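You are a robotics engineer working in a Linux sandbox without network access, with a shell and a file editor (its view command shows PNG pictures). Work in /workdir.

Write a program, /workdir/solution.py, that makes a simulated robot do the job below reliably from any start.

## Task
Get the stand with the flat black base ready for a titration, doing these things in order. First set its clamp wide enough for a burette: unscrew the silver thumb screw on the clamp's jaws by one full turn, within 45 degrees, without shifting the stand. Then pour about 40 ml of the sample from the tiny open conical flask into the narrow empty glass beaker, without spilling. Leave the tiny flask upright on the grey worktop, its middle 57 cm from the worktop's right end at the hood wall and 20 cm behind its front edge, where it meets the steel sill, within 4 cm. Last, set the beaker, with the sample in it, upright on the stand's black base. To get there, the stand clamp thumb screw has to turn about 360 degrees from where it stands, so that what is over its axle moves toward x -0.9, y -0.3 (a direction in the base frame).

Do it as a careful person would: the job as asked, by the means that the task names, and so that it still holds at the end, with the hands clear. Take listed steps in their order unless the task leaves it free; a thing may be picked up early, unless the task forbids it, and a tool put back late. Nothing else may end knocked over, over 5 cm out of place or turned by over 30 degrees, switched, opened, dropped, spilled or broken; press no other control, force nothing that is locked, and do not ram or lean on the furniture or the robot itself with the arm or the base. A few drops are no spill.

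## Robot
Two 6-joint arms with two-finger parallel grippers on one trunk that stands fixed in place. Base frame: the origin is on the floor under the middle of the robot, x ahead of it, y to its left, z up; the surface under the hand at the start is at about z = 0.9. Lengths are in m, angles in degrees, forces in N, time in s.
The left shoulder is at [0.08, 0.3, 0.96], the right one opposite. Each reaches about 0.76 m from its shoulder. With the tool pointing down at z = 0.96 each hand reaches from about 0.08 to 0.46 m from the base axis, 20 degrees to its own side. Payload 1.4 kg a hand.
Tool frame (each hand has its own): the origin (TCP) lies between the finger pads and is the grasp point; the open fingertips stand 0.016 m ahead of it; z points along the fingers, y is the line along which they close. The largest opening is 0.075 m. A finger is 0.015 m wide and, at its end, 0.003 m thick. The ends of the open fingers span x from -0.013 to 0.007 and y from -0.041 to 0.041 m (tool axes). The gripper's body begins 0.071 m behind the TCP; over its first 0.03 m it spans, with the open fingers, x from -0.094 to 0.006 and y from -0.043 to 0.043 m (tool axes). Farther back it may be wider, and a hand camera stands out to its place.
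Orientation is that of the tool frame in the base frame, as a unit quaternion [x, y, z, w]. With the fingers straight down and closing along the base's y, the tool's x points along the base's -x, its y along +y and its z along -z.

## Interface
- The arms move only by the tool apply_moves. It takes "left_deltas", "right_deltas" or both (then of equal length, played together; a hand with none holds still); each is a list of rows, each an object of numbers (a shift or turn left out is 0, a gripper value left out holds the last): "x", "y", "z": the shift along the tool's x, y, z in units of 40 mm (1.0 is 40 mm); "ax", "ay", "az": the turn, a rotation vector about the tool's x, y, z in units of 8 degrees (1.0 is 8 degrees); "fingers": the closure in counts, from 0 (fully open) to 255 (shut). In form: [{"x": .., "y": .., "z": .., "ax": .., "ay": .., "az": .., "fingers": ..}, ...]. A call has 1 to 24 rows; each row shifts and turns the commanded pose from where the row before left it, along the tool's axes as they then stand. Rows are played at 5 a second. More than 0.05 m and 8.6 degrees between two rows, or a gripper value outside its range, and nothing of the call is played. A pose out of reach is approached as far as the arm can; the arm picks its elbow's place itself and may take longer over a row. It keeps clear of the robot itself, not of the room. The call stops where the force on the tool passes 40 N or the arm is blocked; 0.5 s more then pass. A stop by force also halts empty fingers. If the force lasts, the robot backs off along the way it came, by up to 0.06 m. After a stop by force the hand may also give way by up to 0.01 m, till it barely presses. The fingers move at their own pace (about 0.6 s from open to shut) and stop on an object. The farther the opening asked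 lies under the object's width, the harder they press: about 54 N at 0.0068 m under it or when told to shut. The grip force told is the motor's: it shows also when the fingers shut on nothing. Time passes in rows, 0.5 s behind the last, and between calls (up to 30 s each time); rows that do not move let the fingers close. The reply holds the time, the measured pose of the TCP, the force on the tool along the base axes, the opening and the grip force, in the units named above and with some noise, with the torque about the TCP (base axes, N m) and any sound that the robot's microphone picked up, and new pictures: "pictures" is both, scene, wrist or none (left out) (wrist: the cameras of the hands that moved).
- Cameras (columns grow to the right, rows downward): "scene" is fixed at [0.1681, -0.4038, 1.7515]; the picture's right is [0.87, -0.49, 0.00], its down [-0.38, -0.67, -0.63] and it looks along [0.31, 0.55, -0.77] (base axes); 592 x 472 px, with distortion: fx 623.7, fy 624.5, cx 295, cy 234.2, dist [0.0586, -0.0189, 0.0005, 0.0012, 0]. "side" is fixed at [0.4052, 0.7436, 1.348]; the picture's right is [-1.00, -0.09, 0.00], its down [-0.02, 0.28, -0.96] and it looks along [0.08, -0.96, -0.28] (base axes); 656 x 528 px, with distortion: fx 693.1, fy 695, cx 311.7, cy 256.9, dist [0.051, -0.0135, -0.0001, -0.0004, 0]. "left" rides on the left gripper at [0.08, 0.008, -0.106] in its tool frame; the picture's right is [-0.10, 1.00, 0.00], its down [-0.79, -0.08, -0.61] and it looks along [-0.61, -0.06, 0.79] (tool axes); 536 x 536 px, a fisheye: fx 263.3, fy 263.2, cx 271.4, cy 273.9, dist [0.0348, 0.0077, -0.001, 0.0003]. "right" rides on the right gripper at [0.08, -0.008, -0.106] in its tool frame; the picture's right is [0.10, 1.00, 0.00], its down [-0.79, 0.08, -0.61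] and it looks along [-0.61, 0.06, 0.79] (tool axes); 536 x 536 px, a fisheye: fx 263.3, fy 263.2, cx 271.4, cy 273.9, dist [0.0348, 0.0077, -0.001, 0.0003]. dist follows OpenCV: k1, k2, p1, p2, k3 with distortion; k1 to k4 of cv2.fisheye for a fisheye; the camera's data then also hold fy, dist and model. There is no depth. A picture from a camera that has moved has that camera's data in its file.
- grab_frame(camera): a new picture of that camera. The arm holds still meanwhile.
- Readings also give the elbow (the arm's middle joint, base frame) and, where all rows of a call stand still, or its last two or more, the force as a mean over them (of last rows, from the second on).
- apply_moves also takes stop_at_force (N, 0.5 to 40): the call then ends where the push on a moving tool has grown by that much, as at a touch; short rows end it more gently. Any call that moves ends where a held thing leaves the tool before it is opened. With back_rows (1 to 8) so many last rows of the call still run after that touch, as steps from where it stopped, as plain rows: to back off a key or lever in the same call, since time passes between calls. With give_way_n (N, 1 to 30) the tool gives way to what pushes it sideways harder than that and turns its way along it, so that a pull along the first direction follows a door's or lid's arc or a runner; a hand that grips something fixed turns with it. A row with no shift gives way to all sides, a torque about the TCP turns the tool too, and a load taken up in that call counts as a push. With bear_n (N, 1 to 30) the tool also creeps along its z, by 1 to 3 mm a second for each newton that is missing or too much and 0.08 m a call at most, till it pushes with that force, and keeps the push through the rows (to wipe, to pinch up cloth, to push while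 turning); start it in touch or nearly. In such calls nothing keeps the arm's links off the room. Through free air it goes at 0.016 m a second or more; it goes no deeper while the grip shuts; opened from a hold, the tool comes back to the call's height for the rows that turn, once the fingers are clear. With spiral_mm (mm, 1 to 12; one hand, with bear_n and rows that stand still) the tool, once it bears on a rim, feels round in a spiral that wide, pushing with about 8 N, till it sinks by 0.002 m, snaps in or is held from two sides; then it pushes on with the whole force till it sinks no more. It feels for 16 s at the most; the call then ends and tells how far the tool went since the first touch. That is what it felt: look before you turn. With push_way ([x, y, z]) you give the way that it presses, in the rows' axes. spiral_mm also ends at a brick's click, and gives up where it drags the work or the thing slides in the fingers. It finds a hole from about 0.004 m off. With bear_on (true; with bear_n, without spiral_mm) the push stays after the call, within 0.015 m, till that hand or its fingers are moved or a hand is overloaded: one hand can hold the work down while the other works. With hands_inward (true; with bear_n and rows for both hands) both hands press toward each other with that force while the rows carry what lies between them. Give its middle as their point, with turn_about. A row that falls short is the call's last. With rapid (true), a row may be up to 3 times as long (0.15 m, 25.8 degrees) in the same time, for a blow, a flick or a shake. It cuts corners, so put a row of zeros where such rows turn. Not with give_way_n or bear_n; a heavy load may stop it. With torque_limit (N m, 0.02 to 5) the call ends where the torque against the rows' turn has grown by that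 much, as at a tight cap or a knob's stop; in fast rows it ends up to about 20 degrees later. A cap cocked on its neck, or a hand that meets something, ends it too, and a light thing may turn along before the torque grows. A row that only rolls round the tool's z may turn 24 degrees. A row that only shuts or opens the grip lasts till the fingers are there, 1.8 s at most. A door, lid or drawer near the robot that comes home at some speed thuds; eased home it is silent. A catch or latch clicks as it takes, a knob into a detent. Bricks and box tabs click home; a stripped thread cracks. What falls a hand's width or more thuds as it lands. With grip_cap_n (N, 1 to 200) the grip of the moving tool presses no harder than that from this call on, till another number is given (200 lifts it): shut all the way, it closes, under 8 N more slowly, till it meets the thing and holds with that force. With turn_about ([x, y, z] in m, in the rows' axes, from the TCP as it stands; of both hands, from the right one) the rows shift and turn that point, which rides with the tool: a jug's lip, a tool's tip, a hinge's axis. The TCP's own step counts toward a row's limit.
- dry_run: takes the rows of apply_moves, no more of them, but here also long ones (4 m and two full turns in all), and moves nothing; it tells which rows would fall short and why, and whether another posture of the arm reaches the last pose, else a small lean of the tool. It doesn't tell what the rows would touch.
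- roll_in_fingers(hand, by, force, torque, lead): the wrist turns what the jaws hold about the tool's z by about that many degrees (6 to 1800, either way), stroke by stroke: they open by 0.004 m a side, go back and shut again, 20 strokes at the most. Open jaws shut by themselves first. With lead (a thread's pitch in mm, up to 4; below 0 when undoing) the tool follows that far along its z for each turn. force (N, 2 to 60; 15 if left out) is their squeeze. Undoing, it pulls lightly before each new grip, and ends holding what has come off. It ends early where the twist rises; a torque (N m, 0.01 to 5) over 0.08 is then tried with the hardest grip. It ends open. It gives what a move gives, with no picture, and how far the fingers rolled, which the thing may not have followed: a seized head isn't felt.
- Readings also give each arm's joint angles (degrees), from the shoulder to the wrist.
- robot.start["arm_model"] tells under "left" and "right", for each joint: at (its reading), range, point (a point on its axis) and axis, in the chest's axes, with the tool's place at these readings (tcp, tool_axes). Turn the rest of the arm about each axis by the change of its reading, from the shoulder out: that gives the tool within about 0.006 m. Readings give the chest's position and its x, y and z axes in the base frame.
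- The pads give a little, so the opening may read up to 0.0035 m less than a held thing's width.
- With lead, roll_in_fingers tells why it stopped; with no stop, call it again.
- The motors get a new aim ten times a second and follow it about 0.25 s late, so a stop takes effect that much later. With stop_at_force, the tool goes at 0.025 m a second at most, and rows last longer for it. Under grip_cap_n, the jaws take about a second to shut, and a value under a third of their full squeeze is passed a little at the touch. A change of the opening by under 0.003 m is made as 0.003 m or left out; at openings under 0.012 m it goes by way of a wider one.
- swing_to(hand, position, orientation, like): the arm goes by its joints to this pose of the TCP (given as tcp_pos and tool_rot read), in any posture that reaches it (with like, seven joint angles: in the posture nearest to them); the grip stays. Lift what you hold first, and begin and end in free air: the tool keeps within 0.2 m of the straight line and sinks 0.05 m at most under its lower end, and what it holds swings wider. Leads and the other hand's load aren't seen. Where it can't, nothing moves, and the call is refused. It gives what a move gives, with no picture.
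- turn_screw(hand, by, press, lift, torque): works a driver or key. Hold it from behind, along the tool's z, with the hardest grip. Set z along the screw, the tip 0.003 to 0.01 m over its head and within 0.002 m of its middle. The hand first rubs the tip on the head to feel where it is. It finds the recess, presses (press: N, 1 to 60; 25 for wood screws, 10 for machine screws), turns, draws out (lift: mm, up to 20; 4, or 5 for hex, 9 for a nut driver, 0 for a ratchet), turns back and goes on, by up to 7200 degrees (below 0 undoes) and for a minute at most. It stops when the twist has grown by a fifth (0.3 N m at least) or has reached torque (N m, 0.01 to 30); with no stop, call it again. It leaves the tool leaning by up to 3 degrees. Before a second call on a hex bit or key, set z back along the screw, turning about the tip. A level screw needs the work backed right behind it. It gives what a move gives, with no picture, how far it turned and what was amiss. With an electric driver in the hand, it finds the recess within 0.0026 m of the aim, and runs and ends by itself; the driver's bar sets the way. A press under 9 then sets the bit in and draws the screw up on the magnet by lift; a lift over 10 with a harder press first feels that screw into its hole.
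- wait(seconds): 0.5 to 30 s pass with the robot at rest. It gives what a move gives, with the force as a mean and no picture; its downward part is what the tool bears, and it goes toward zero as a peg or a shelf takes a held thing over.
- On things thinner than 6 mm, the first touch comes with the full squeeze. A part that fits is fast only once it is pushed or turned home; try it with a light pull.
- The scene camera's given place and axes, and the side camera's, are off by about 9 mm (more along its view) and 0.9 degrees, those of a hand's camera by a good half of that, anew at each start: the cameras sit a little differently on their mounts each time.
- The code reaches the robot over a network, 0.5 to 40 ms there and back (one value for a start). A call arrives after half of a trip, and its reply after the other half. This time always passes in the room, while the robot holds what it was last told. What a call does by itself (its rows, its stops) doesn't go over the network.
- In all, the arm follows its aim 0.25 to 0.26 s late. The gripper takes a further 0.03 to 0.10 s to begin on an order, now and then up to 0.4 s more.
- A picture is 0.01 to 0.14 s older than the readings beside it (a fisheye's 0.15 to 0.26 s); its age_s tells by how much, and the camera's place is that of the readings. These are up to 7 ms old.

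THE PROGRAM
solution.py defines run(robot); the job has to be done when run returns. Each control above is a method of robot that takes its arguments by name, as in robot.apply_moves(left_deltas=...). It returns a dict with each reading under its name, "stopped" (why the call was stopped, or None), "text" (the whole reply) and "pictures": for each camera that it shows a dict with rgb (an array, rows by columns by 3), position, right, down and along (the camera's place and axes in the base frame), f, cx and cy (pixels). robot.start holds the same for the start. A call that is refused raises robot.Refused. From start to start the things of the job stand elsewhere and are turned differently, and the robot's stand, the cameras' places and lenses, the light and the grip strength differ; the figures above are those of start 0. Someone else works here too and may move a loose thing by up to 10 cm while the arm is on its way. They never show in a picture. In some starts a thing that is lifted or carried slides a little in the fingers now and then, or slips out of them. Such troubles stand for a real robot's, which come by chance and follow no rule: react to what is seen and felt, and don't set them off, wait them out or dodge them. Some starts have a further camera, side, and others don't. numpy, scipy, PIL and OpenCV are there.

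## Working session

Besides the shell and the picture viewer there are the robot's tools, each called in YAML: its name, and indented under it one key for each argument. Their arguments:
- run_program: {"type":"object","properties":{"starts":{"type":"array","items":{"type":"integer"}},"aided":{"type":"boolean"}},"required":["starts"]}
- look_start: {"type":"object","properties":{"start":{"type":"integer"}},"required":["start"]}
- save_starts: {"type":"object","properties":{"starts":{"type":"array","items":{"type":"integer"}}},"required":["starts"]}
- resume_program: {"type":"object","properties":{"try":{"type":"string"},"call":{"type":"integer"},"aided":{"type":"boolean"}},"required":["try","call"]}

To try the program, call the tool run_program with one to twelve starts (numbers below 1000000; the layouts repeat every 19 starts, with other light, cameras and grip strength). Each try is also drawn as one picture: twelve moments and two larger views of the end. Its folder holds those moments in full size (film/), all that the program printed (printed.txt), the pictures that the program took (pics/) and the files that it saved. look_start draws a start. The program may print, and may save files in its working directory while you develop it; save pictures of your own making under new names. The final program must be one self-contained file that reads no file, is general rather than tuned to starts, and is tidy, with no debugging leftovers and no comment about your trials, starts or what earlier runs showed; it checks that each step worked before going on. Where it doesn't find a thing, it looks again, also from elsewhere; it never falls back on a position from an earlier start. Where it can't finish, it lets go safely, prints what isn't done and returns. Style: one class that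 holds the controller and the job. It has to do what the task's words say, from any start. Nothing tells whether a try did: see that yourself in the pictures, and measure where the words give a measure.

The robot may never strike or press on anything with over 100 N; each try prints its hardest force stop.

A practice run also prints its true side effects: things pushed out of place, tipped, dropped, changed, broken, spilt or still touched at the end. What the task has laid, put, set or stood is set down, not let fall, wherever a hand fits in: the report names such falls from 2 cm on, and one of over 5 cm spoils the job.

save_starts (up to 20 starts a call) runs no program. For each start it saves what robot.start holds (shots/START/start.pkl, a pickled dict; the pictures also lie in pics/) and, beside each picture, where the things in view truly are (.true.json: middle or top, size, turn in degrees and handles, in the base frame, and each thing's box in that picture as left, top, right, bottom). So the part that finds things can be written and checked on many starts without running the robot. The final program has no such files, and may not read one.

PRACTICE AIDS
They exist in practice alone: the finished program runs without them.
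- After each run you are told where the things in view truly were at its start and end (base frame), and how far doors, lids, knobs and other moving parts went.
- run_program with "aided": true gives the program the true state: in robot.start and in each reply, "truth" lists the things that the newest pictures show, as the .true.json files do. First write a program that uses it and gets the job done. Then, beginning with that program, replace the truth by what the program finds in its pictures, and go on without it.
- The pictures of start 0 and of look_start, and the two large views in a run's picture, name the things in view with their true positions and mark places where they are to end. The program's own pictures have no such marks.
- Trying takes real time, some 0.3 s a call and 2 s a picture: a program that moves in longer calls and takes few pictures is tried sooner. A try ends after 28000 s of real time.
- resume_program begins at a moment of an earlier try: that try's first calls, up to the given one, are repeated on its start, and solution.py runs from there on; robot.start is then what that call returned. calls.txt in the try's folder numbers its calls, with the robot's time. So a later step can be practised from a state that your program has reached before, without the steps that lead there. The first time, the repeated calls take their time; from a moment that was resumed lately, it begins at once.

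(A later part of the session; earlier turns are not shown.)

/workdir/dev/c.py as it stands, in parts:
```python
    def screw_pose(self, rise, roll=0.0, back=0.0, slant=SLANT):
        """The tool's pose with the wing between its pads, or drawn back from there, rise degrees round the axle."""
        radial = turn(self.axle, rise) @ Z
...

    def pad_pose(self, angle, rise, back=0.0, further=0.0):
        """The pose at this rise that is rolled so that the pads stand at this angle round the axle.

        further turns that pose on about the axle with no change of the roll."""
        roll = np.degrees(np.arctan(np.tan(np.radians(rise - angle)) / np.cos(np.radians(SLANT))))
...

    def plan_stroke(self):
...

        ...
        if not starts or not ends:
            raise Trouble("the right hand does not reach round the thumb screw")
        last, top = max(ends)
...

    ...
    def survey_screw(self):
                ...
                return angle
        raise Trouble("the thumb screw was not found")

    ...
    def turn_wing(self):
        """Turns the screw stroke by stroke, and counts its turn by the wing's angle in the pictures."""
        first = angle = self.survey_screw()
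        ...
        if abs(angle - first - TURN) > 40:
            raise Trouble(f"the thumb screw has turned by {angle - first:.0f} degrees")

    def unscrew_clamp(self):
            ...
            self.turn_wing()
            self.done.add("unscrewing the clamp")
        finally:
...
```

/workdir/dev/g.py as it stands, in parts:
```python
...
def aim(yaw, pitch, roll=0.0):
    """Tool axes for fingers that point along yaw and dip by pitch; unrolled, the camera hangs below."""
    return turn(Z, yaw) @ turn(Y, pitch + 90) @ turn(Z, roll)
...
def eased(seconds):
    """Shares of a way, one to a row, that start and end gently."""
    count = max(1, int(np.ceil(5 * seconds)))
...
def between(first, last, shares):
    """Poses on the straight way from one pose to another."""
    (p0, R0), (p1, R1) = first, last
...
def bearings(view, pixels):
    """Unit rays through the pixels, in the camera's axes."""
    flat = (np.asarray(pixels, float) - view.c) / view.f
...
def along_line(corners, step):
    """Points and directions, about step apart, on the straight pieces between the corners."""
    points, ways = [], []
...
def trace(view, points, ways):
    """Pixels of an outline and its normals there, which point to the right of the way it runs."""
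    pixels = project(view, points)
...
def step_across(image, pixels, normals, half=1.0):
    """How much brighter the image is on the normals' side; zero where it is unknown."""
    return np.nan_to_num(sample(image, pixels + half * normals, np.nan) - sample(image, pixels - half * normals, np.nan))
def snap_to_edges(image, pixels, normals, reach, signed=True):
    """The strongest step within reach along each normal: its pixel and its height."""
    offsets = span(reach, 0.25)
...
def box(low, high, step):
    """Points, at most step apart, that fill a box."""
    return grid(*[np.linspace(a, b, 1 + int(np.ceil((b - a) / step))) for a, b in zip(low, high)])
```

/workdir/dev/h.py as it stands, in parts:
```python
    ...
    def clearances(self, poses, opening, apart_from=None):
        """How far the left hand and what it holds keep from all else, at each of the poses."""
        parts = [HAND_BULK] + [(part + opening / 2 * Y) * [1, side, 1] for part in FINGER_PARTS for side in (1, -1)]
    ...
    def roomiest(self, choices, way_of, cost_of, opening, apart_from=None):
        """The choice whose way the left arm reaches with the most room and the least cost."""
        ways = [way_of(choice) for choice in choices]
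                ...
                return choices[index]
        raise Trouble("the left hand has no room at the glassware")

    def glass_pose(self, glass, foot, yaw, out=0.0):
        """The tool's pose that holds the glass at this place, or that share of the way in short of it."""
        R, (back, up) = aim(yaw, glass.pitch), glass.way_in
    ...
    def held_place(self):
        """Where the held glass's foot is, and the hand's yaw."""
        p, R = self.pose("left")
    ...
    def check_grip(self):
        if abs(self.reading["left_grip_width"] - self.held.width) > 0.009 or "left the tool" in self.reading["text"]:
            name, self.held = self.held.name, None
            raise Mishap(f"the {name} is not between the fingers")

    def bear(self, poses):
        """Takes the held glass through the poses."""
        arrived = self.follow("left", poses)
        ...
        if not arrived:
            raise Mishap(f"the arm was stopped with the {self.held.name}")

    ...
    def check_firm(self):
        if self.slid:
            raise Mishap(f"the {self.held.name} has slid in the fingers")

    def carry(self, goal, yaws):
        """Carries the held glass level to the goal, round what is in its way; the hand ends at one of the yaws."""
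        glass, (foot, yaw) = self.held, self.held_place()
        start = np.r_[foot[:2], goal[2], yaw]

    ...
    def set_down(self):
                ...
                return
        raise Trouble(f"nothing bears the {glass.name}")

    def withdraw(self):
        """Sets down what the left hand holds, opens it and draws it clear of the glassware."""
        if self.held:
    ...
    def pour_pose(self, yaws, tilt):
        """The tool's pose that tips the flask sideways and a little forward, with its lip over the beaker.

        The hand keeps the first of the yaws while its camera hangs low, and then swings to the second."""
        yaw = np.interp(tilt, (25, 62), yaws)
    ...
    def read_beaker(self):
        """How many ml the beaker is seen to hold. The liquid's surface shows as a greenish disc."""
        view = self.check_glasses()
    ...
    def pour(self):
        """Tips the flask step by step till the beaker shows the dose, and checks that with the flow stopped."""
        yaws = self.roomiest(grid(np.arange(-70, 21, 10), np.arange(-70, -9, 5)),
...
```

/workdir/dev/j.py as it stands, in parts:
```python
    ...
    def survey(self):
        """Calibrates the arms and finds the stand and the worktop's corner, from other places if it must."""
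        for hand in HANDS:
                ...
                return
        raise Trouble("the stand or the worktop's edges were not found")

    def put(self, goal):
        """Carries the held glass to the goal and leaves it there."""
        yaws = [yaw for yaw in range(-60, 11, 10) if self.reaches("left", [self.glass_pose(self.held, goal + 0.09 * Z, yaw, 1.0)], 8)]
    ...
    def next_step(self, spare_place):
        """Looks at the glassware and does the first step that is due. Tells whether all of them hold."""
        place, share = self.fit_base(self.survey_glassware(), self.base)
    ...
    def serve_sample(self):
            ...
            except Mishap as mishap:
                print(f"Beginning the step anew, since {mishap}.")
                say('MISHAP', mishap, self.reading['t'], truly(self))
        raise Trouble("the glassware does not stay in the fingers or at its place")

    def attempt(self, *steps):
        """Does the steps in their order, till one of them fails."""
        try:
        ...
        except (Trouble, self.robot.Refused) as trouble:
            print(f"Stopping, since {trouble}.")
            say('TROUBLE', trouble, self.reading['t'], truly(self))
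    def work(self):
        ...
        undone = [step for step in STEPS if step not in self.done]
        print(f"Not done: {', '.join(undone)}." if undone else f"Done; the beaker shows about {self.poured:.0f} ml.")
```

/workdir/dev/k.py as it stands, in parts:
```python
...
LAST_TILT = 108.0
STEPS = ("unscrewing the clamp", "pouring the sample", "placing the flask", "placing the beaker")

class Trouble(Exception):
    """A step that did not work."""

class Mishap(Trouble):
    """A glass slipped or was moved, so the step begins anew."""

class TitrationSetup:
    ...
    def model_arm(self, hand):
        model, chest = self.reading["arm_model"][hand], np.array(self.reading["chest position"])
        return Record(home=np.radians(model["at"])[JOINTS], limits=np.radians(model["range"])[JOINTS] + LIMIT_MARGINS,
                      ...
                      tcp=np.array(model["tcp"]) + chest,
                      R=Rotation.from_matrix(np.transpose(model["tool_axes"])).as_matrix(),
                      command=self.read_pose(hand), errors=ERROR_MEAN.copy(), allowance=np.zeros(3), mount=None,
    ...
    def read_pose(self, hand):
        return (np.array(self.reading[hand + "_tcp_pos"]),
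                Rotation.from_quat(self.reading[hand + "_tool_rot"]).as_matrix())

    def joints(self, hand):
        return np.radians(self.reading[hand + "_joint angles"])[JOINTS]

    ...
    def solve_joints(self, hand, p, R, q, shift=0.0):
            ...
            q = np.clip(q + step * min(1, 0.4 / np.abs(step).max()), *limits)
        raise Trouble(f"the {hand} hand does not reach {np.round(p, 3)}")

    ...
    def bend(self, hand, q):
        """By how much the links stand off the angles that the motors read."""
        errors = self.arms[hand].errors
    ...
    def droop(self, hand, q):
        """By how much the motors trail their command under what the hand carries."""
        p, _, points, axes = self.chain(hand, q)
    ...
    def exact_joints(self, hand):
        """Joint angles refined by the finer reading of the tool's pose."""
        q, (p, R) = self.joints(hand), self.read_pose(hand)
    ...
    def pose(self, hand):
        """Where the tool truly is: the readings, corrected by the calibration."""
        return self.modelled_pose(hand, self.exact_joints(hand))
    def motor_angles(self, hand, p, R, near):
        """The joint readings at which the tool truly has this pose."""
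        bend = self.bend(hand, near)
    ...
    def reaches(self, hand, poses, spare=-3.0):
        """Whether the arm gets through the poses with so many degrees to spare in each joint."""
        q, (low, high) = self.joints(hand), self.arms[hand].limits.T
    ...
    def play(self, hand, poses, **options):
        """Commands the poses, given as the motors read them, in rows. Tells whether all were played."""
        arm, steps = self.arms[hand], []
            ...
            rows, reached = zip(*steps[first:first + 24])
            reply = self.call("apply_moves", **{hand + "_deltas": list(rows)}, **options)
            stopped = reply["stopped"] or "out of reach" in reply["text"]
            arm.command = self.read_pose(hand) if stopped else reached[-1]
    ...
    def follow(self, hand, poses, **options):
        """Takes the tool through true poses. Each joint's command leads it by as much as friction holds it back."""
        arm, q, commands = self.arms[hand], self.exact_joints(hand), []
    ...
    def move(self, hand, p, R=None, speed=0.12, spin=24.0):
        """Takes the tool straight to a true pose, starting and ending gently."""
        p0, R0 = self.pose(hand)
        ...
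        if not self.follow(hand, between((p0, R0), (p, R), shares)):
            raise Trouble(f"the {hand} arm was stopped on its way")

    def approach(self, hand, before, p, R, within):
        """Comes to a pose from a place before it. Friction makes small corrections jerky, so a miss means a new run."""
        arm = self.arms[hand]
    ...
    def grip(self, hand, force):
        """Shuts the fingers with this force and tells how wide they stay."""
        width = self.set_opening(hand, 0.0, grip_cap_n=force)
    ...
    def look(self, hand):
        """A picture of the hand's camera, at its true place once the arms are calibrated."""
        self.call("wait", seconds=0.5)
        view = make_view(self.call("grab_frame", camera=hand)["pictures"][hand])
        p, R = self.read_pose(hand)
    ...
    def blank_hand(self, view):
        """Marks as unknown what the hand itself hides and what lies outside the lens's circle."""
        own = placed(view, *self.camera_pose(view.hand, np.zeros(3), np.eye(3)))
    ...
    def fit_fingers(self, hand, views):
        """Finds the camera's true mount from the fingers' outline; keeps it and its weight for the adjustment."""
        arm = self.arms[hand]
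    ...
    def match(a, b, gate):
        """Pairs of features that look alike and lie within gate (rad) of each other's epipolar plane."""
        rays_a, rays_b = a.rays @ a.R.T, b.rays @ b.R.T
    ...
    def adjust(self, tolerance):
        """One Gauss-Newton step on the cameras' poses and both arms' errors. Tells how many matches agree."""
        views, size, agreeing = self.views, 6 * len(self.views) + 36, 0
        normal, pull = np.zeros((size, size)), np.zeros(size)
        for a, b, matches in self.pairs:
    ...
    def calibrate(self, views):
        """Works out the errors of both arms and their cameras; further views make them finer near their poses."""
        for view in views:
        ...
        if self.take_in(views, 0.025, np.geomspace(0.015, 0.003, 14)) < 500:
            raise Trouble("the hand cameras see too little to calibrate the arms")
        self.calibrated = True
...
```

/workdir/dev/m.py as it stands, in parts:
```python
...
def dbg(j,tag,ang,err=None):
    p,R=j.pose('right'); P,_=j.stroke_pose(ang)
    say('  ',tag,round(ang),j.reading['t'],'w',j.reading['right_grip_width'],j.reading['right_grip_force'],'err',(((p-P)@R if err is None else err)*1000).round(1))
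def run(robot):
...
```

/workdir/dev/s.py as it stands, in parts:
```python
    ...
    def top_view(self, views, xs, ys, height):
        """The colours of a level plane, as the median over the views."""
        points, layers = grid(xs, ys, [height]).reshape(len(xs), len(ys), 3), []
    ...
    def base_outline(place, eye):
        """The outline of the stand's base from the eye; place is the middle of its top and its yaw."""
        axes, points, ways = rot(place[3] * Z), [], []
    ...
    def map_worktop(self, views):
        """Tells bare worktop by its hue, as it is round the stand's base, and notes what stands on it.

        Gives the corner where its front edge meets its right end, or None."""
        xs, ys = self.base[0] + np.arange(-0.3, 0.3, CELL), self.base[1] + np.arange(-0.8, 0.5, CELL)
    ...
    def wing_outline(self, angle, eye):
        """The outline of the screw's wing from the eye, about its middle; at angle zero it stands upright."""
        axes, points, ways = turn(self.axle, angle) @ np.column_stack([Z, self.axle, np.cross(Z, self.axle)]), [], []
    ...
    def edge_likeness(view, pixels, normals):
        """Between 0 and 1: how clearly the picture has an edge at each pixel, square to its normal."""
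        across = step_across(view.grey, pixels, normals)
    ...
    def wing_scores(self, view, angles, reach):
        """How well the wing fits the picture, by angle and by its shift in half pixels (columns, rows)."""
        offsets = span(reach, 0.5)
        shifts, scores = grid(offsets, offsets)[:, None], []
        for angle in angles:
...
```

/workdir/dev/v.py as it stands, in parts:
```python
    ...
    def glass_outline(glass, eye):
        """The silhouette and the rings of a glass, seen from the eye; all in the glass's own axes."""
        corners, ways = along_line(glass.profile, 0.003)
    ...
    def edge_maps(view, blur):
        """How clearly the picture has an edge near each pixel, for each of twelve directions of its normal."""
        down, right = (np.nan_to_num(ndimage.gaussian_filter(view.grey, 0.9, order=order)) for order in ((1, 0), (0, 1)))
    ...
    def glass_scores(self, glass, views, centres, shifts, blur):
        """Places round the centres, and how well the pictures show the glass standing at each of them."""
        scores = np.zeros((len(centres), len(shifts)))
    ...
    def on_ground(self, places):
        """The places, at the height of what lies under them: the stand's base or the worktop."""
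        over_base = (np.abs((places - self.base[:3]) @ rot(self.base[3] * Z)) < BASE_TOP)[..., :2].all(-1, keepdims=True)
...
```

```bash
mkdir -p /workdir/dev/v23 && cd /workdir/dev && cp g.py k.py s.py c.py v.py h.py j.py m.py v23/ && cat > final.py <<'E'
"""Gets the retort stand ready for a titration: opens its clamp, pours the sample and sets out the glassware.

The joint readings are some degrees off, so the hand cameras first calibrate both arms from overlapping pictures.
Everything else is found by fitting outlines of known size to those cameras' pictures. The right hand turns the
thumb screw, and the left hand handles the glassware. Lengths are in m and angles in degrees, unless noted.
"""
import copy
from types import SimpleNamespace as Record

import cv2
import numpy as np
from scipy import ndimage, optimize, spatial
from scipy.spatial.transform import Rotation

X, Y, Z = np.eye(3)


# ---- Geometry

def unit(v):
    v = np.asarray(v, float)
    return v / np.maximum(np.linalg.norm(v, axis=-1, keepdims=True), 1e-12)


def rot(vector):
    """The rotation matrix of a rotation vector (rad)."""
    return cv2.Rodrigues(np.asarray(vector, float))[0]


def rotvec(matrix):
    return Rotation.from_matrix(matrix).as_rotvec()


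def turn(axis, degrees):
    return rot(np.asarray(axis, float) * np.radians(degrees))


def aim(yaw, pitch, roll=0.0):
    """Tool axes for fingers that point along yaw and dip by pitch; unrolled, the camera hangs below."""
    return turn(Z, yaw) @ turn(Y, pitch + 90) @ turn(Z, roll)


def grid(*axes):
    return np.stack(np.meshgrid(*axes, indexing="ij"), -1).reshape(-1, len(axes))


def span(reach, step):
    count = round(reach / step)
    return np.arange(-count, count + 1) * step


def box(low, high, step):
    """Points, at most step apart, that fill a box."""
    return grid(*[np.linspace(a, b, 1 + int(np.ceil((b - a) / step))) for a, b in zip(low, high)])


def circle(radius, angles):
    """Points and directions on a level circle round the origin, at these angles (rad)."""
    outward = np.column_stack([np.cos(angles), np.sin(angles), 0 * angles])
    return radius * outward, np.cross(Z, outward)


def along_line(corners, step):
    """Points and directions, about step apart, on the straight pieces between the corners."""
    points, ways = [], []
    for a, b in zip(corners[:-1], corners[1:]):
        count = max(1, round(np.linalg.norm(b - a) / step))
        points.append(a + np.outer((np.arange(count) + 0.5) / count, b - a))
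        ways.append(np.tile(unit(b - a), (count, 1)))
    return np.vstack(points), np.vstack(ways)


def eased(seconds):
    """Shares of a way, one to a row, that start and end gently."""
    count = max(1, int(np.ceil(5 * seconds)))
    return (1 - np.cos(np.pi * np.arange(1, count + 1) / count)) / 2


def between(first, last, shares):
    """Poses on the straight way from one pose to another."""
    (p0, R0), (p1, R1) = first, last
    return [(p0 + share * (p1 - p0), R0 @ rot(share * rotvec(R0.T @ R1))) for share in shares]


# ---- Pictures of the hands' fisheye cameras

def make_view(picture):
    axes = np.column_stack([picture["right"], picture["down"], picture["along"]])
    rgb = np.asarray(picture["rgb"])
    return Record(rgb=rgb, grey=rgb.astype(np.float32).mean(2),
                  p=np.array(picture["position"], float), R=Rotation.from_matrix(axes).as_matrix(),
                  f=np.array([picture["f"], picture["fy"]]), c=np.array([picture["cx"], picture["cy"]]),
                  lens=[*picture["dist"][3::-1], 1])


def placed(view, p, R):
    """The same picture, taken to be from another pose."""
    other = copy.copy(view)
    other.p, other.R = p, R
    return other


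def project(view, points):
    local = (np.asarray(points, float) - view.p) @ view.R
    radius = np.hypot(local[..., 0], local[..., 1]) + 1e-12
    angle = np.arctan2(radius, local[..., 2])
    return local[..., :2] * (angle * np.polyval(view.lens, angle ** 2) / radius)[..., None] * view.f + view.c


def bearings(view, pixels):
    """Unit rays through the pixels, in the camera's axes."""
    flat = (np.asarray(pixels, float) - view.c) / view.f
    angle = radius = np.linalg.norm(flat, axis=-1, keepdims=True)
    for _ in range(10):
        angle = radius / np.polyval(view.lens, angle ** 2)
    return np.concatenate([unit(flat) * np.sin(angle), np.cos(angle)], -1)


def sample(image, pixels, outside=np.nan):
    return ndimage.map_coordinates(image, [pixels[..., 1], pixels[..., 0]], order=1, cval=outside)


def trace(view, points, ways):
    """Pixels of an outline and its normals there, which point to the right of the way it runs."""
    pixels = project(view, points)
    ahead = unit(project(view, points + 1e-4 * ways) - pixels)
    return pixels, np.stack([-ahead[..., 1], ahead[..., 0]], -1)


def step_across(image, pixels, normals, half=1.0):
    """How much brighter the image is on the normals' side; zero where it is unknown."""
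    return np.nan_to_num(sample(image, pixels + half * normals) - sample(image, pixels - half * normals))


def snap_to_edges(image, pixels, normals, reach):
    """The strongest step within reach along each normal: its pixel and its height."""
    offsets = span(reach, 0.25)
    steps = step_across(image, pixels[:, None] + offsets[:, None] * normals[:, None], normals[:, None])
    steps = ndimage.gaussian_filter1d(steps, 2.0, axis=1, mode="nearest")
    best = steps.argmax(1)
    inner = (best > 0) & (best < len(offsets) - 1)
    return pixels + offsets[best, None] * normals, np.maximum(steps.max(1), 0) * inner


def edge_likeness(view, pixels, normals):
    """Between 0 and 1: how clearly the picture has an edge at each pixel, square to its normal."""
    across = step_across(view.grey, pixels, normals)
    along = step_across(view.grey, pixels, normals[..., ::-1] * [1, -1])
    return across ** 2 / (across ** 2 + 3 * along ** 2 + 15 ** 2)


def edge_maps(view, blur):
    """How clearly the picture has an edge near each pixel, for each of twelve directions of its normal."""
    down, right = (np.nan_to_num(ndimage.gaussian_filter(view.grey, 0.9, order=order)) for order in ((1, 0), (0, 1)))
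    maps = []
    for angle in np.arange(12) * np.pi / 12:
        across, along = right * np.cos(angle) + down * np.sin(angle), down * np.cos(angle) - right * np.sin(angle)
        maps.append(cv2.GaussianBlur(across ** 2 / (across ** 2 + 6 * along ** 2 + 1.5 ** 2), (0, 0), blur))
    return np.pad(np.array(maps) - np.mean(maps, 0), ((0, 0), (1, 1), (1, 1)))


def top_view(views, xs, ys, height):
    """The colours of a level plane, as the median over the views."""
    points, layers = grid(xs, ys, [height]).reshape(len(xs), len(ys), 3), []
    for view in views:
        pixels = project(view, points)
        colours = np.stack([sample(np.float32(band), pixels) for band in np.moveaxis(view.rgb, 2, 0)], -1)
        layers.append(np.where(np.isnan(sample(view.grey, pixels))[..., None], np.nan, colours))
    return np.ma.median(np.ma.masked_invalid(layers), 0).filled(np.nan)


def describe(view):
    """Adds the rays and the looks of the picture's features to the view."""
    even = cv2.createCLAHE(2, (4, 4)).apply(view.rgb.mean(2).astype(np.uint8))
    finder = cv2.SIFT_create(3000, contrastThreshold=0.015, enable_precise_upscale=True)
    spots, looks = finder.detectAndCompute(even, None)
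    view.rays = bearings(view, [spot.pt for spot in spots])
    view.looks = np.sqrt(looks / np.maximum(looks.sum(1, keepdims=True), 1))


def match_features(a, b, gate):
    """Pairs of features that look alike and lie within gate (rad) of each other's epipolar plane."""
    rays_a, rays_b = a.rays @ a.R.T, b.rays @ b.R.T
    planes = unit(np.cross(b.p - a.p, rays_a)).astype(np.float32)
    likeness = (a.looks @ b.looks.T) * (np.abs(planes @ rays_b.T.astype(np.float32)) < gate)
    i, j = np.arange(len(rays_a)), likeness.argmax(1)
    best, mutual = likeness[i, j], likeness.argmax(0)[j] == i
    likeness[i, j] = 0
    good = mutual & (best > 0.88) & (1 - best < 0.6 * (1 - likeness.max(1)))
    if a.hand == b.hand:  # what keeps its place in the picture is part of the hand
        good &= np.linalg.norm(a.rays - b.rays[j], axis=1) > 0.01
    return np.column_stack([i, j])[good]


# ---- The robot

HANDS = ("left", "right")
JOINTS = [0, 1, 3, 4, 5, 6]  # the readings that belong to moving joints
LIMIT_MARGINS = np.radians(np.column_stack([[0.3, 0.3, 16, 0.3, 0.3, 0.3], [-0.3] * 6]))
JOINT_LAG = np.radians([0.12, 0.6, 0.55, 0.6, 0.22, 0.25])  # from friction
JOINT_GIVE = np.radians([0.5, 0.5, 1.3, 2.2, 6.0, 8.0])  # per N m of a load
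LINK_MASSES = [1.2, 0.9, 0.45, 0.4, 0.8]  # kg
# An arm's errors: six joint offsets (rad), six joint compliances (rad per N m), turn and shift of its camera.
ERROR_MEAN = np.r_[np.zeros(6), np.radians([0, 0.04, 0.05, 0.55, 0.55, 0.55]), np.zeros(6)]
ERROR_SPREAD = np.r_[np.radians([1.5] * 6 + [0.01, 0.02, 0.04, 0.15, 0.25, 0.3] + [0.4] * 3), [0.008] * 3]

# The hand in its tool frame; a finger is given as it stands when shut.
OPEN = 0.075
FINGER_OUTLINE = np.array([[7, 21.5, -49.2], [7, 6.4, -12.9], [5.3, 2.5, 16], [5.3, 0, 16],
                           [-7.7, 0, 16], [-37.2, 0.6, -22]]) / 1000
FINGER_PARTS = (np.array([[6, 0, 16], [6, 3, 16], [-7, 0, 16], [7, 0, -13], [7, 7, -13], [-31, 0, -13]]) / 1000,
                np.array([[7, 0, -13], [7, 7, -13], [-31, 0, -13], [7, 23, -50], [7, 0, -70], [7, 23, -70],
                          [-90, 0, -65]]) / 1000)
GRIPPER_BODY = grid([-0.09, 0.008], [-0.045, 0.045], [-0.056, -0.16])
HAND_BULK = np.vstack([box([-0.094, -0.043, -0.101], [0.006, 0.043, -0.071], 0.035),  # body
                       box([-0.08, -0.03, -0.22], [0.015, 0.03, -0.13], 0.05),  # wrist
                       box([0.068, -0.008, -0.128], [0.1, 0.024, -0.1], 0.04)])  # left camera

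# Where the left hand looks from at first, and mirrored the right one: x, y, z, yaw, pitch, roll.
SURVEY = np.array([[0.33, 0.27, 1.12, 0, 55, 0], [0.38, 0.20, 1.20, -15, 25, 35],
                   [0.40, 0.12, 1.16, -30, 35, 70], [0.36, 0.06, 1.12, -45, 45, 0],
                   [0.42, 0.10, 1.10, -25, 60, -20], [0.40, 0.05, 1.20, -15, 35, -60],
                   [0.36, 0.12, 1.24, -35, 10, -20], [0.30, 0.20, 1.18, -35, 45, 0]])

# ---- The things; the stand's parts are given from the middle of its base's top

WORKTOP = 0.9
MAP_CELL = 0.003
BASE_HEIGHT = 0.018
BASE_TOP = np.array([0.0915, 0.0577, 0.0])  # half length, half width, depth under the top
BASE_FOOT = np.array([0.0974, 0.064, 0.013])
STAND_PARTS = np.vstack([box([-0.02, -0.04, 0.179], [0.04, -0.005, 0.203], 0.01),  # jaws
                         box([0.04, -0.03, 0.17], [0.09, 0.025, 0.21], 0.01),  # boss
                         box([0.057, -0.003, 0], [0.071, 0.011, 0.45], 0.014)])  # rod
WING_ON_STAND = np.array([0.0325, -0.029, 0.193])  # the thumb screw's flat head
WING = np.array([0.0088, 0.0048, 0.0012])  # half length, half width along the axle, half thickness

# A glass: its outside as (radius, height); rings as (radius, height, degrees to either side that show); the edges
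# that tell how high it hangs in the fingers, with the lead that a lower fit needs to count as a slide; and its
# grip: the fingers' dip, the height at which they hold, that point in the tool, and the way to it (back, up).
FLASK = Record(name="flask", height=0.105, weight=1.1,
               profile=np.array([[27, 1], [30.7, 5], [32, 11], [31, 17], [11, 84], [11, 99]]) / 1000,
               rings=((0.0118, 0.1025, 180), (0.03, 0.007, 60)),
               hanging=Record(profile=np.array([[31, 17], [21, 50]]) / 1000, lead=0.06,
                              rings=((0.013, 0.105, 80), (0.03, 0.007, 65), (0.0295, 0.004, 70))),
               pitch=25.0, grip_height=0.089, in_tool=np.array([-0.004, 0, 0.006]), way_in=(0.025, 0.045),
               opening=0.06, width=0.025, force=30.0)
BEAKER = Record(name="beaker", height=0.081, weight=1.0,
                profile=np.array([[28.7, 4], [28.7, 76]]) / 1000,
                rings=((0.0318, 0.0815, 180), (0.0283, 0.003, 80)),
                hanging=Record(profile=np.array([[28.7, 4], [28.7, 20]]) / 1000, lead=-0.02,
                               rings=((0.0318, 0.0815, 180), (0.027, 0.001, 70), (0.0285, 0.003, 70))),
                pitch=30.0, grip_height=0.049, in_tool=np.array([-0.004, 0, 0.004]), way_in=(0.065, 0.012),
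                opening=OPEN, width=0.06, force=20.0)
FLASK_LIP = 0.0135  # radius
BEAKER_BORE = 0.0275  # radius
BEAKER_SCALE = np.array([[0.0044, 0.0524], [0, 120]])  # heights and the ml that its marks give

# ---- The job

STEPS = UNSCREW, POUR, PLACE_FLASK, PLACE_BEAKER = (
    "unscrewing the clamp", "pouring the sample", "placing the flask", "placing the beaker")

FULL_TURN = 360.0
SCREW_TOP_MOVES = unit([-0.92, -0.31, 0])
MOST_STROKES = 16
SLANT = 40.0  # between the fingers and the screw's axle
WING_IN_TOOL = np.array([-0.004, 0.0, 0.0105])
WING_OPENING = 0.03
WING_FORCE = 12.0  # N

DOSE = 40.0  # ml
# The way of the flask's lip: the tilt, its distance before the beaker's middle and its height.
LIP_WAY = np.array([[0, 0.072, 0.132], [25, 0.04, 0.13], [50, 0.01, 0.118], [75, 0.01, 0.105]])
DRY_TILT, FIRST_TILT, LAST_TILT = 50.0, 62.0, 108.0
CARRY_HEIGHT = 0.024
FLASK_FROM_CORNER = np.array([0.2, 0.57, 0.0])
BEAKER_ON_BASE = np.array([-0.024, -0.016, 0.0])


class Trouble(Exception):
    """A step that did not work."""


class Mishap(Trouble):
    """A glass slipped or was moved, so the step begins anew."""


class TitrationSetup:
    """The controller of both arms and the job. A pose is a place p with axes R, in the base frame."""

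    def __init__(self, robot):
        self.robot = robot
        self.reading = dict(robot.start)
        self.arms = {hand: self.model_arm(hand) for hand in HANDS}
        self.views, self.pairs, self.calibrated = [], [], False
        self.base = None  # the middle of the top of the stand's base, and its yaw (rad)
        self.corner = self.surroundings = None
        self.axle = self.wing = self.stroke = None
        self.feet = {}  # where each glass stands, by its name
        self.least_likeness = 0.15  # for a glass to count as seen at its place
        self.reached_for = self.held = None
        self.hold, self.slid = None, False  # the held glass's foot in the tool frame
        self.poured, self.tilt = 0.0, 0.0
        self.done = set()

    # ---- Arm model

    def model_arm(self, hand):
        model, chest = self.reading["arm_model"][hand], np.array(self.reading["chest position"])
        return Record(home=np.radians(model["at"])[JOINTS], limits=np.radians(model["range"])[JOINTS] + LIMIT_MARGINS,
                      axes=unit(np.array(model["axis"])[JOINTS]), points=np.array(model["point"])[JOINTS] + chest,
                      tcp=np.array(model["tcp"]) + chest,
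                      R=Rotation.from_matrix(np.transpose(model["tool_axes"])).as_matrix(),
                      command=self.read_pose(hand), errors=ERROR_MEAN.copy(), allowance=np.zeros(3), load=0.0,
                      mount=None, prior=None, prior_weight=None)

    def read_pose(self, hand):
        return (np.array(self.reading[hand + "_tcp_pos"]),
                Rotation.from_quat(self.reading[hand + "_tool_rot"]).as_matrix())

    def read_joints(self, hand):
        return np.radians(self.reading[hand + "_joint angles"])[JOINTS]

    def chain(self, hand, q):
        """The tool's place and axes at these joint angles (rad), and a point on each joint's axis with that axis."""
        arm, R, shift, points, axes = self.arms[hand], np.eye(3), np.zeros(3), [], []
        for axis, point, angle in zip(arm.axes, arm.points, q - arm.home):
            points.append(R @ point + shift)
            axes.append(R @ axis)
            R = R @ rot(axis * angle)
            shift = points[-1] - R @ point
        return R @ arm.tcp + shift, R @ arm.R, np.array(points), np.array(axes)

    def joint_step(self, hand, q, p, R, lever, damping):
        """A damped step of the joints toward the pose, and the miss before it; lever weighs turns against shifts."""
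        place, axes_now, points, axes = self.chain(hand, q)
        miss = np.r_[p - place, lever * rotvec(R @ axes_now.T)]
        slope = np.vstack([np.cross(axes, place - points).T, lever * axes.T])
        return np.linalg.solve(slope.T @ slope + damping * np.eye(6), slope.T @ miss), np.linalg.norm(miss)

    def solve_joints(self, hand, p, R, q, shift=0.0):
        limits = self.arms[hand].limits.T + shift + np.radians([[-2], [2]])
        for _ in range(60):
            step, miss = self.joint_step(hand, q, p, R, 0.2, 1e-4)
            if miss < 2e-5:
                return q
            q = np.clip(q + step * min(1, 0.4 / np.abs(step).max()), *limits)
        raise Trouble(f"the {hand} hand does not reach {np.round(p, 3)}")

    def exact_joints(self, hand):
        """Joint angles refined by the finer reading of the tool's pose."""
        q = self.read_joints(hand)
        return q + self.joint_step(hand, q, *self.read_pose(hand), 0.1, 0.03)[0]

    def gravity_torques(self, hand, q):
        p, R, points, axes = self.chain(hand, q)
        centres = np.vstack([(points[1:4] + points[2:5]) / 2, points[4], p + R @ [-0.044, 0, -0.11]])
        weights = np.outer(LINK_MASSES, -9.81 * Z)
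        return np.array([axes[j] @ np.cross(centres - points[j], weights)[max(j - 1, 0):].sum(0) for j in range(6)])

    def bend(self, hand, q):
        """By how much the links stand off the angles that the motors read."""
        errors = self.arms[hand].errors
        return errors[:6] + errors[6:12] * self.gravity_torques(hand, q)

    def droop(self, hand, q):
        """By how much the motors trail their command under what the hand carries."""
        p, _, points, axes = self.chain(hand, q)
        return self.arms[hand].load * JOINT_GIVE * np.cross(axes, p - points)[:, 2]

    def modelled_pose(self, hand, q):
        return self.chain(hand, q + self.bend(hand, q))[:2]

    def pose(self, hand):
        """Where the tool truly is: the readings, corrected by the calibration."""
        return self.modelled_pose(hand, self.exact_joints(hand))

    def motor_angles(self, hand, p, R, near):
        """The joint readings at which the tool truly has this pose."""
        bend = self.bend(hand, near)
        q = self.solve_joints(hand, p, R, near + bend, shift=bend)
        return q - self.bend(hand, q - bend)

    def reaches(self, hand, poses, spare=-3.0):
        """Whether the arm gets through the poses with so many degrees to spare in each joint."""
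        q, (low, high) = self.read_joints(hand), self.arms[hand].limits.T
        for pose in poses:
            try:
                q = self.motor_angles(hand, *pose, q)
            except Trouble:
                return False
            if np.degrees(np.minimum(q - low, high - q)).min() < spare:
                return False
        return True

    # ---- Motion

    def call(self, control, **arguments):
        reply = getattr(self.robot, control)(**arguments)
        self.reading.update(reply)
        return reply

    def play(self, hand, poses, **options):
        """Commands the poses, given as the motors read them, in rows. Tells whether all were played."""
        arm, steps = self.arms[hand], []
        p0, R0 = arm.command
        for p, R in poses:
            shift, twist = p - p0, rotvec(R0.T @ R)
            count = 1 + int(max(np.linalg.norm(shift) / 0.048, np.degrees(np.linalg.norm(twist)) / 8.4))
            for _ in range(count):
                row = np.r_[R0.T @ shift / 0.04, np.degrees(twist) / 8] / count
                p0, R0 = p0 + shift / count, R0 @ rot(twist / count)
                steps.append((dict(zip(("x", "y", "z", "ax", "ay", "az"), map(float, row))), (p0, R0)))
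        for first in range(0, len(steps), 24):
            rows, reached = zip(*steps[first:first + 24])
            reply = self.call("apply_moves", **{hand + "_deltas": list(rows)}, **options)
            if reply["stopped"] or "out of reach" in reply["text"]:
                arm.command = self.read_pose(hand)
                return False
            arm.command = reached[-1]
        return True

    def follow(self, hand, poses, **options):
        """Takes the tool through true poses. Each joint's command leads it by as much as friction holds it back."""
        arm, q, commands = self.arms[hand], self.exact_joints(hand), []
        lead = self.solve_joints(hand, *arm.command, q) - q - self.droop(hand, q)
        for p, R in poses:
            wanted = self.motor_angles(hand, p, R, q)
            q, lead = wanted, np.clip(lead + 4 * (wanted - q), -JOINT_LAG, JOINT_LAG)
            commands.append(self.chain(hand, np.clip(q + lead + self.droop(hand, q), *arm.limits.T))[:2])
        return self.play(hand, commands + commands[-1:], **options)

    def move(self, hand, p, R=None, speed=0.12, spin=24.0):
        """Takes the tool straight to a true pose, starting and ending gently."""
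        p0, R0 = self.pose(hand)
        R = R0 if R is None else R
        shares = eased(max(np.linalg.norm(p - p0) / speed, np.degrees(np.linalg.norm(rotvec(R0.T @ R))) / spin))
        if not self.follow(hand, between((p0, R0), (p, R), shares)):
            raise Trouble(f"the {hand} arm was stopped on its way")

    def approach(self, hand, before, p, R, within):
        """Comes to a pose from a place before it. Friction makes small corrections jerky, so a miss means a new run."""
        arm = self.arms[hand]
        for _ in range(3):
            self.move(hand, before + arm.allowance, R)
            self.move(hand, p + arm.allowance, R, speed=0.035)
            miss = p - self.pose(hand)[0]
            arm.allowance = np.clip(arm.allowance + 0.6 * miss, -0.005, 0.005)
            if np.linalg.norm(miss) < within:
                break

    def park(self, hand):
        self.move(hand, np.array([0.25, 0.3 if hand == "left" else -0.3, 1.12]), aim(0, 55))

    def set_opening(self, hand, width, **options):
        row = {"fingers": float(np.clip(255 * (1 - width / OPEN), 0, 255))}
        if self.call("apply_moves", **{hand + "_deltas": [row]}, **options)["stopped"]:
            self.arms[hand].command = self.read_pose(hand)
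        return self.reading[hand + "_grip_width"]

    def grip(self, hand, force):
        """Shuts the fingers with this force and tells how wide they stay."""
        width = self.set_opening(hand, 0.0, grip_cap_n=force)
        for _ in range(6):
            before, width = width, self.call("wait", seconds=0.5)[hand + "_grip_width"]
            if before - width < 0.0005 and self.reading[hand + "_grip_force"] > force / 2:
                break
        return width

    # ---- Cameras and calibration

    def camera_pose(self, hand, p, R):
        arm = self.arms[hand]
        return p + R @ (arm.mount[0] + arm.errors[15:]), R @ rot(arm.errors[12:15]) @ arm.mount[1]

    def look(self, hand):
        """A picture of the hand's camera, at its true place once the arms are calibrated."""
        self.call("wait", seconds=0.5)
        view = make_view(self.call("grab_frame", camera=hand)["pictures"][hand])
        p, R = self.read_pose(hand)
        view.hand, view.q, view.opening = hand, self.exact_joints(hand), self.reading[hand + "_grip_width"]
        view.mount = R.T @ (view.p - p), R.T @ view.R
        if self.calibrated:
            view.p, view.R = self.camera_pose(hand, *self.pose(hand))
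            self.blank_hand(view)
        return view

    def view_from(self, hand, poses):
        """Pictures from those of the poses that the hand reaches."""
        views = []
        for pose in poses:
            if self.reaches(hand, between(self.pose(hand), pose, np.linspace(0.2, 1, 5))):
                self.move(hand, *pose)
                views.append(self.look(hand))
        return views

    @staticmethod
    def finger_parts(opening):
        return [(part + opening / 2 * Y) * [1, side, 1] for part in FINGER_PARTS for side in (1, -1)]

    def blank_hand(self, view):
        """Marks as unknown what the hand itself hides and what lies outside the lens's circle."""
        own = placed(view, *self.camera_pose(view.hand, np.zeros(3), np.eye(3)))
        rows, columns = np.indices(view.grey.shape)
        hidden = (np.hypot(columns - view.c[0], rows - view.c[1]) > 1.13 * view.f[0]).astype(np.uint8)
        for corners in [GRIPPER_BODY] + self.finger_parts(view.opening):
            edges = np.linspace(corners[:, None], corners, 6).reshape(-1, 3)
            cv2.fillConvexPoly(hidden, cv2.convexHull(np.int32(np.round(project(own, edges)))), 1)
        view.grey = np.where(cv2.dilate(hidden, np.ones((3, 3))), np.float32("nan"), view.grey)

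    def fit_fingers(self, hand, views):
        """Finds the camera's true mount from the fingers' outline; keeps it and its weight for the adjustment."""
        arm, spread = self.arms[hand], ERROR_SPREAD[12:]
        arm.mount = (np.mean([view.mount[0] for view in views], 0),
                     Rotation.from_matrix([view.mount[1] for view in views]).mean().as_matrix())
        image, corners = np.mean([view.grey for view in views], 0), FINGER_OUTLINE + OPEN / 2 * Y
        sides = along_line(corners, 0.0015), along_line(corners[::-1] * [1, -1, 1], 0.0015)
        points, ways = (np.vstack(part) for part in zip(*sides))

        def seen(guess):
            return placed(views[0], arm.mount[0] + guess[3:], rot(guess[:3]) @ arm.mount[1])

        def misses(guess, edges, normals, weights):
            return np.r_[((project(seen(guess), points) - edges) * normals).sum(1) * weights, guess / spread]

        shifts = grid(*[span(0.024, 0.002)] * 3)
        outlines = trace(seen(np.zeros(6)), points - shifts[:, None], ways)
        error = np.r_[0, 0, 0, shifts[step_across(ndimage.gaussian_filter(image, 2), *outlines, 2).mean(1).argmax()]]
        for reach in (6, 3, 2):
            pixels, normals = trace(seen(error), points, ways)
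            edges, heights = snap_to_edges(image, pixels, normals, reach)
            fit = optimize.least_squares(misses, error, loss="soft_l1", x_scale=spread,
                                         args=(edges, normals, np.minimum(heights / 25, 1) / 0.6))
            error = fit.x
        arm.errors[12:] = error
        arm.prior = np.r_[ERROR_MEAN[:12], error]
        arm.prior_weight = np.diag(ERROR_SPREAD ** -2.0)
        arm.prior_weight[12:, 12:] = fit.jac.T @ fit.jac

    def adjust(self, tolerance):
        """One Gauss-Newton step on the cameras' poses and both arms' errors. Tells how many matches agree.

        Matched rays should meet, each camera should lie where its arm puts it, and the errors should be likely."""
        views, size, agreeing = self.views, 6 * len(self.views) + 36, 0
        normal, pull = np.zeros((size, size)), np.zeros(size)
        for a, b, matches in self.pairs:
            first, second = views[a].rays[matches[:, 0]] @ views[a].R.T, views[b].rays[matches[:, 1]] @ views[b].R.T
            base, planes = views[b].p - views[a].p, np.cross(first, second)
            scale = np.sqrt((np.cross(base, first) ** 2 + np.cross(base, second) ** 2).sum(1) + 0.05 * base @ base)
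            misses, by_shift = planes @ base / scale, planes - np.outer(planes @ unit(base), unit(base))
            slope = np.hstack([np.cross(first, np.cross(second, base)), -by_shift,
                               np.cross(second, np.cross(base, first)), by_shift]) / scale[:, None]
            weights, block = 1 / (1 + (misses / tolerance) ** 2) ** 2, np.r_[6 * a:6 * a + 6, 6 * b:6 * b + 6]
            normal[np.ix_(block, block)] += slope.T @ (slope * weights[:, None]) / tolerance ** 2
            pull[block] += slope.T @ (misses * weights) / tolerance ** 2
            agreeing += weights.sum()
        columns = {hand: slice(size - 36 + 18 * k, size - 18 + 18 * k) for k, hand in enumerate(HANDS)}
        trust = np.repeat([1 / np.radians(0.15), 1 / 0.001], 3)
        for k, view in enumerate(views):
            p, R, points, axes = self.chain(view.hand, view.q + self.bend(view.hand, view.q))
            eye, eye_axes = self.camera_pose(view.hand, p, R)
            by_joint = np.vstack([axes.T, np.cross(axes, eye - points).T])
            slope = np.zeros((6, size))
            slope[:, 6 * k:6 * k + 6] = np.eye(6)
            slope[:, columns[view.hand]] = -np.hstack([by_joint, by_joint * self.gravity_torques(view.hand, view.q),
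                                                       np.kron(np.eye(2), R)])
            slope *= trust[:, None]
            normal += slope.T @ slope
            pull += slope.T @ (trust * np.r_[rotvec(view.R @ eye_axes.T), view.p - eye])
        for hand, arm in self.arms.items():
            normal[columns[hand], columns[hand]] += arm.prior_weight
            pull[columns[hand]] += arm.prior_weight @ (arm.errors - arm.prior)
        step = -np.linalg.solve(normal, pull)
        for view, change in zip(views, step.reshape(-1, 6)):
            view.p, view.R = view.p + change[3:], rot(change[:3]) @ view.R
        for hand, arm in self.arms.items():
            arm.errors = arm.errors + step[columns[hand]]
        return agreeing

    def tie_in(self, first, gate, tolerances):
        """Matches the views from the first on with those before and adjusts all. Tells how many matches agree."""
        views = self.views
        self.pairs = [pair for pair in self.pairs if pair[1] < first] + [
            (a, b, match_features(views[a], views[b], gate)) for b in range(first, len(views))
            for a in range(b) if np.linalg.norm(views[a].p - views[b].p) > 0.02]
        return [self.adjust(tolerance) for tolerance in tolerances][-1]

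    def calibrate(self, views):
        """Works out the errors of both arms and their cameras; further views make them finer near their poses."""
        first = len(self.views)
        self.views += views
        for view in views:
            describe(view)
        if not self.calibrated:
            for hand in HANDS:
                self.fit_fingers(hand, [view for view in views if view.hand == hand])
            for view in views:
                view.p, view.R = self.camera_pose(view.hand, *self.modelled_pose(view.hand, view.q))
            self.tie_in(first, 0.16, np.geomspace(0.08, 0.004, 25))
        if self.tie_in(first, 0.025, np.geomspace(0.015, 0.003, 14)) < 500:
            raise Trouble("the hand cameras see too little to calibrate the arms")
        self.calibrated = True
        for view in views:
            self.blank_hand(view)

    # ---- The stand and the worktop

    def on_stand(self, points):
        """Points given from the middle of the base's top, in the base frame of the robot."""
        return self.base[:3] + points @ rot(-self.base[3] * Z)

    def from_stand(self, points):
        return (points - self.base[:3]) @ rot(self.base[3] * Z)

    def on_ground(self, places):
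        """The places, at the height of what lies under them: the stand's base or the worktop."""
        over_base = (np.abs(self.from_stand(places)) < BASE_TOP)[..., :2].all(-1, keepdims=True)
        return places * [1, 1, 0] + (self.base[2] - BASE_HEIGHT * ~over_base) * Z

    @staticmethod
    def base_outline(place, eye):
        """The outline of the stand's base from the eye; place is the middle of its top and its yaw."""
        axes, points, ways = rot(place[3] * Z), [], []
        for outward, way, reach in ((X, Y, 0.036), (Y, -X, 0.07), (-X, -Y, 0.036), (-Y, X, 0.07)):
            top, foot = (place[:3] + axes @ (outward * size - size * Z) for size in (BASE_TOP, BASE_FOOT))
            side_shows = (eye - top) @ np.cross(axes @ way, top - foot) > 0
            points.append((foot if side_shows else top) + np.outer(np.linspace(-reach, reach, 16), axes @ way))
            ways.append(np.tile(axes @ way, (16, 1)))
        return np.vstack(points), np.vstack(ways)

    def fit_base(self, views, start):
        """Refines the base's place by its edges. Also tells which share of those in view was found."""
        place, slack = start, np.array([0.02, 0.02, 0.01, 0.1])

        def misses(guess, found):
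            return np.concatenate([(guess - start) / slack] + [
                ((project(view, guess[:3] + local @ rot(-guess[3] * Z)) - edges) * normals).sum(1) * weights
                for view, local, edges, normals, weights in found])

        for reach in (8, 5, 3, 2):
            found, shown = [], 0
            for view in views:
                points, ways = self.base_outline(place, view.p)
                pixels, normals = trace(view, points, ways)
                edges, heights = snap_to_edges(view.grey, pixels, normals, reach)
                local = (points - place[:3]) @ rot(place[3] * Z)
                found.append((view, local, edges, normals, np.minimum(heights / 20, 1)))
                shown += np.isfinite(sample(view.grey, pixels)).sum()
            place = optimize.least_squares(misses, place, loss="cauchy", x_scale=slack, args=(found,)).x
        return place, sum(weights.sum() for *_, weights in found) / max(shown, 30)

    def find_base(self, views):
        """Looks for a black plate of the base's size on the worktop. Gives its place, or None."""
        xs, ys, offsets = np.arange(0.25, 0.9, 0.004), np.arange(-0.6, 0.5, 0.004), span(0.14, 0.004)
        shade = np.log(np.nan_to_num(top_view(views, xs, ys, WORKTOP + 0.01).max(2), nan=80) + 10).astype(np.float32)
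        cells, best = grid(offsets, offsets, [0]), (-np.inf, None)
        for yaw in np.radians(span(45, 3)):
            beyond = (np.abs(cells @ rot(yaw * Z)) - BASE_FOOT)[:, :2].max(1).reshape(len(offsets), -1)
            inside, around = beyond < -0.004, (beyond > 0.004) & (beyond < 0.02)
            contrast = cv2.filter2D(shade, -1, around / around.sum() - inside / inside.sum())
            i, j = np.unravel_index(contrast.argmax(), contrast.shape)
            best = max(best, (contrast[i, j], [xs[i], ys[j], WORKTOP + BASE_HEIGHT, yaw]))
        place, share = self.fit_base(views, np.array(best[1]))
        return place if best[0] > 0.4 and share > 0.4 else None

    def stand_shows(self, views, least_share):
        """Whether the views show the stand's base at its known place."""
        place, share = self.fit_base(views, self.base)
        return share > least_share and np.linalg.norm(place[:2] - self.base[:2]) < 0.025

    def map_worktop(self, views):
        """Tells bare worktop by its hue, as it is round the stand's base, and notes what stands on it.

        Gives the corner where its front edge meets its right end, or None."""
        xs, ys = self.base[0] + np.arange(-0.3, 0.3, MAP_CELL), self.base[1] + np.arange(-0.8, 0.5, MAP_CELL)
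        level, layers = self.base[2] - BASE_HEIGHT, []
        cells = grid(xs, ys, [level]).reshape(len(xs), len(ys), 3)
        from_base = (np.abs(self.from_stand(cells)) - BASE_FOOT)[..., :2].max(2)
        for hand in HANDS:
            colours = np.log([top_view([view], xs, ys, level) + 10 for view in views if view.hand == hand])
            hues = colours[..., 2] - colours[..., 0]
            layers += list(hues - np.nanmedian(hues[:, (from_base > 0.015) & (from_base < 0.05)]))
        odd = np.abs(ndimage.median_filter(np.ma.median(np.ma.masked_invalid(layers), 0).filled(1.0), 3))
        bare = ndimage.binary_opening(odd < 0.035, np.ones((3, 3)))
        rows = np.flatnonzero(bare[:, np.abs(ys - self.base[1]) < 0.25].mean(1) > 0.4)
        if len(rows) == 0:
            return None
        front = rows[0]
        right = np.argmax(bare[front:].sum(0) * MAP_CELL > 0.03)
        if right < 15 or (odd[front:, right - 15] < 1).mean() < 0.3:  # what lies beyond that end was not in view
            return None
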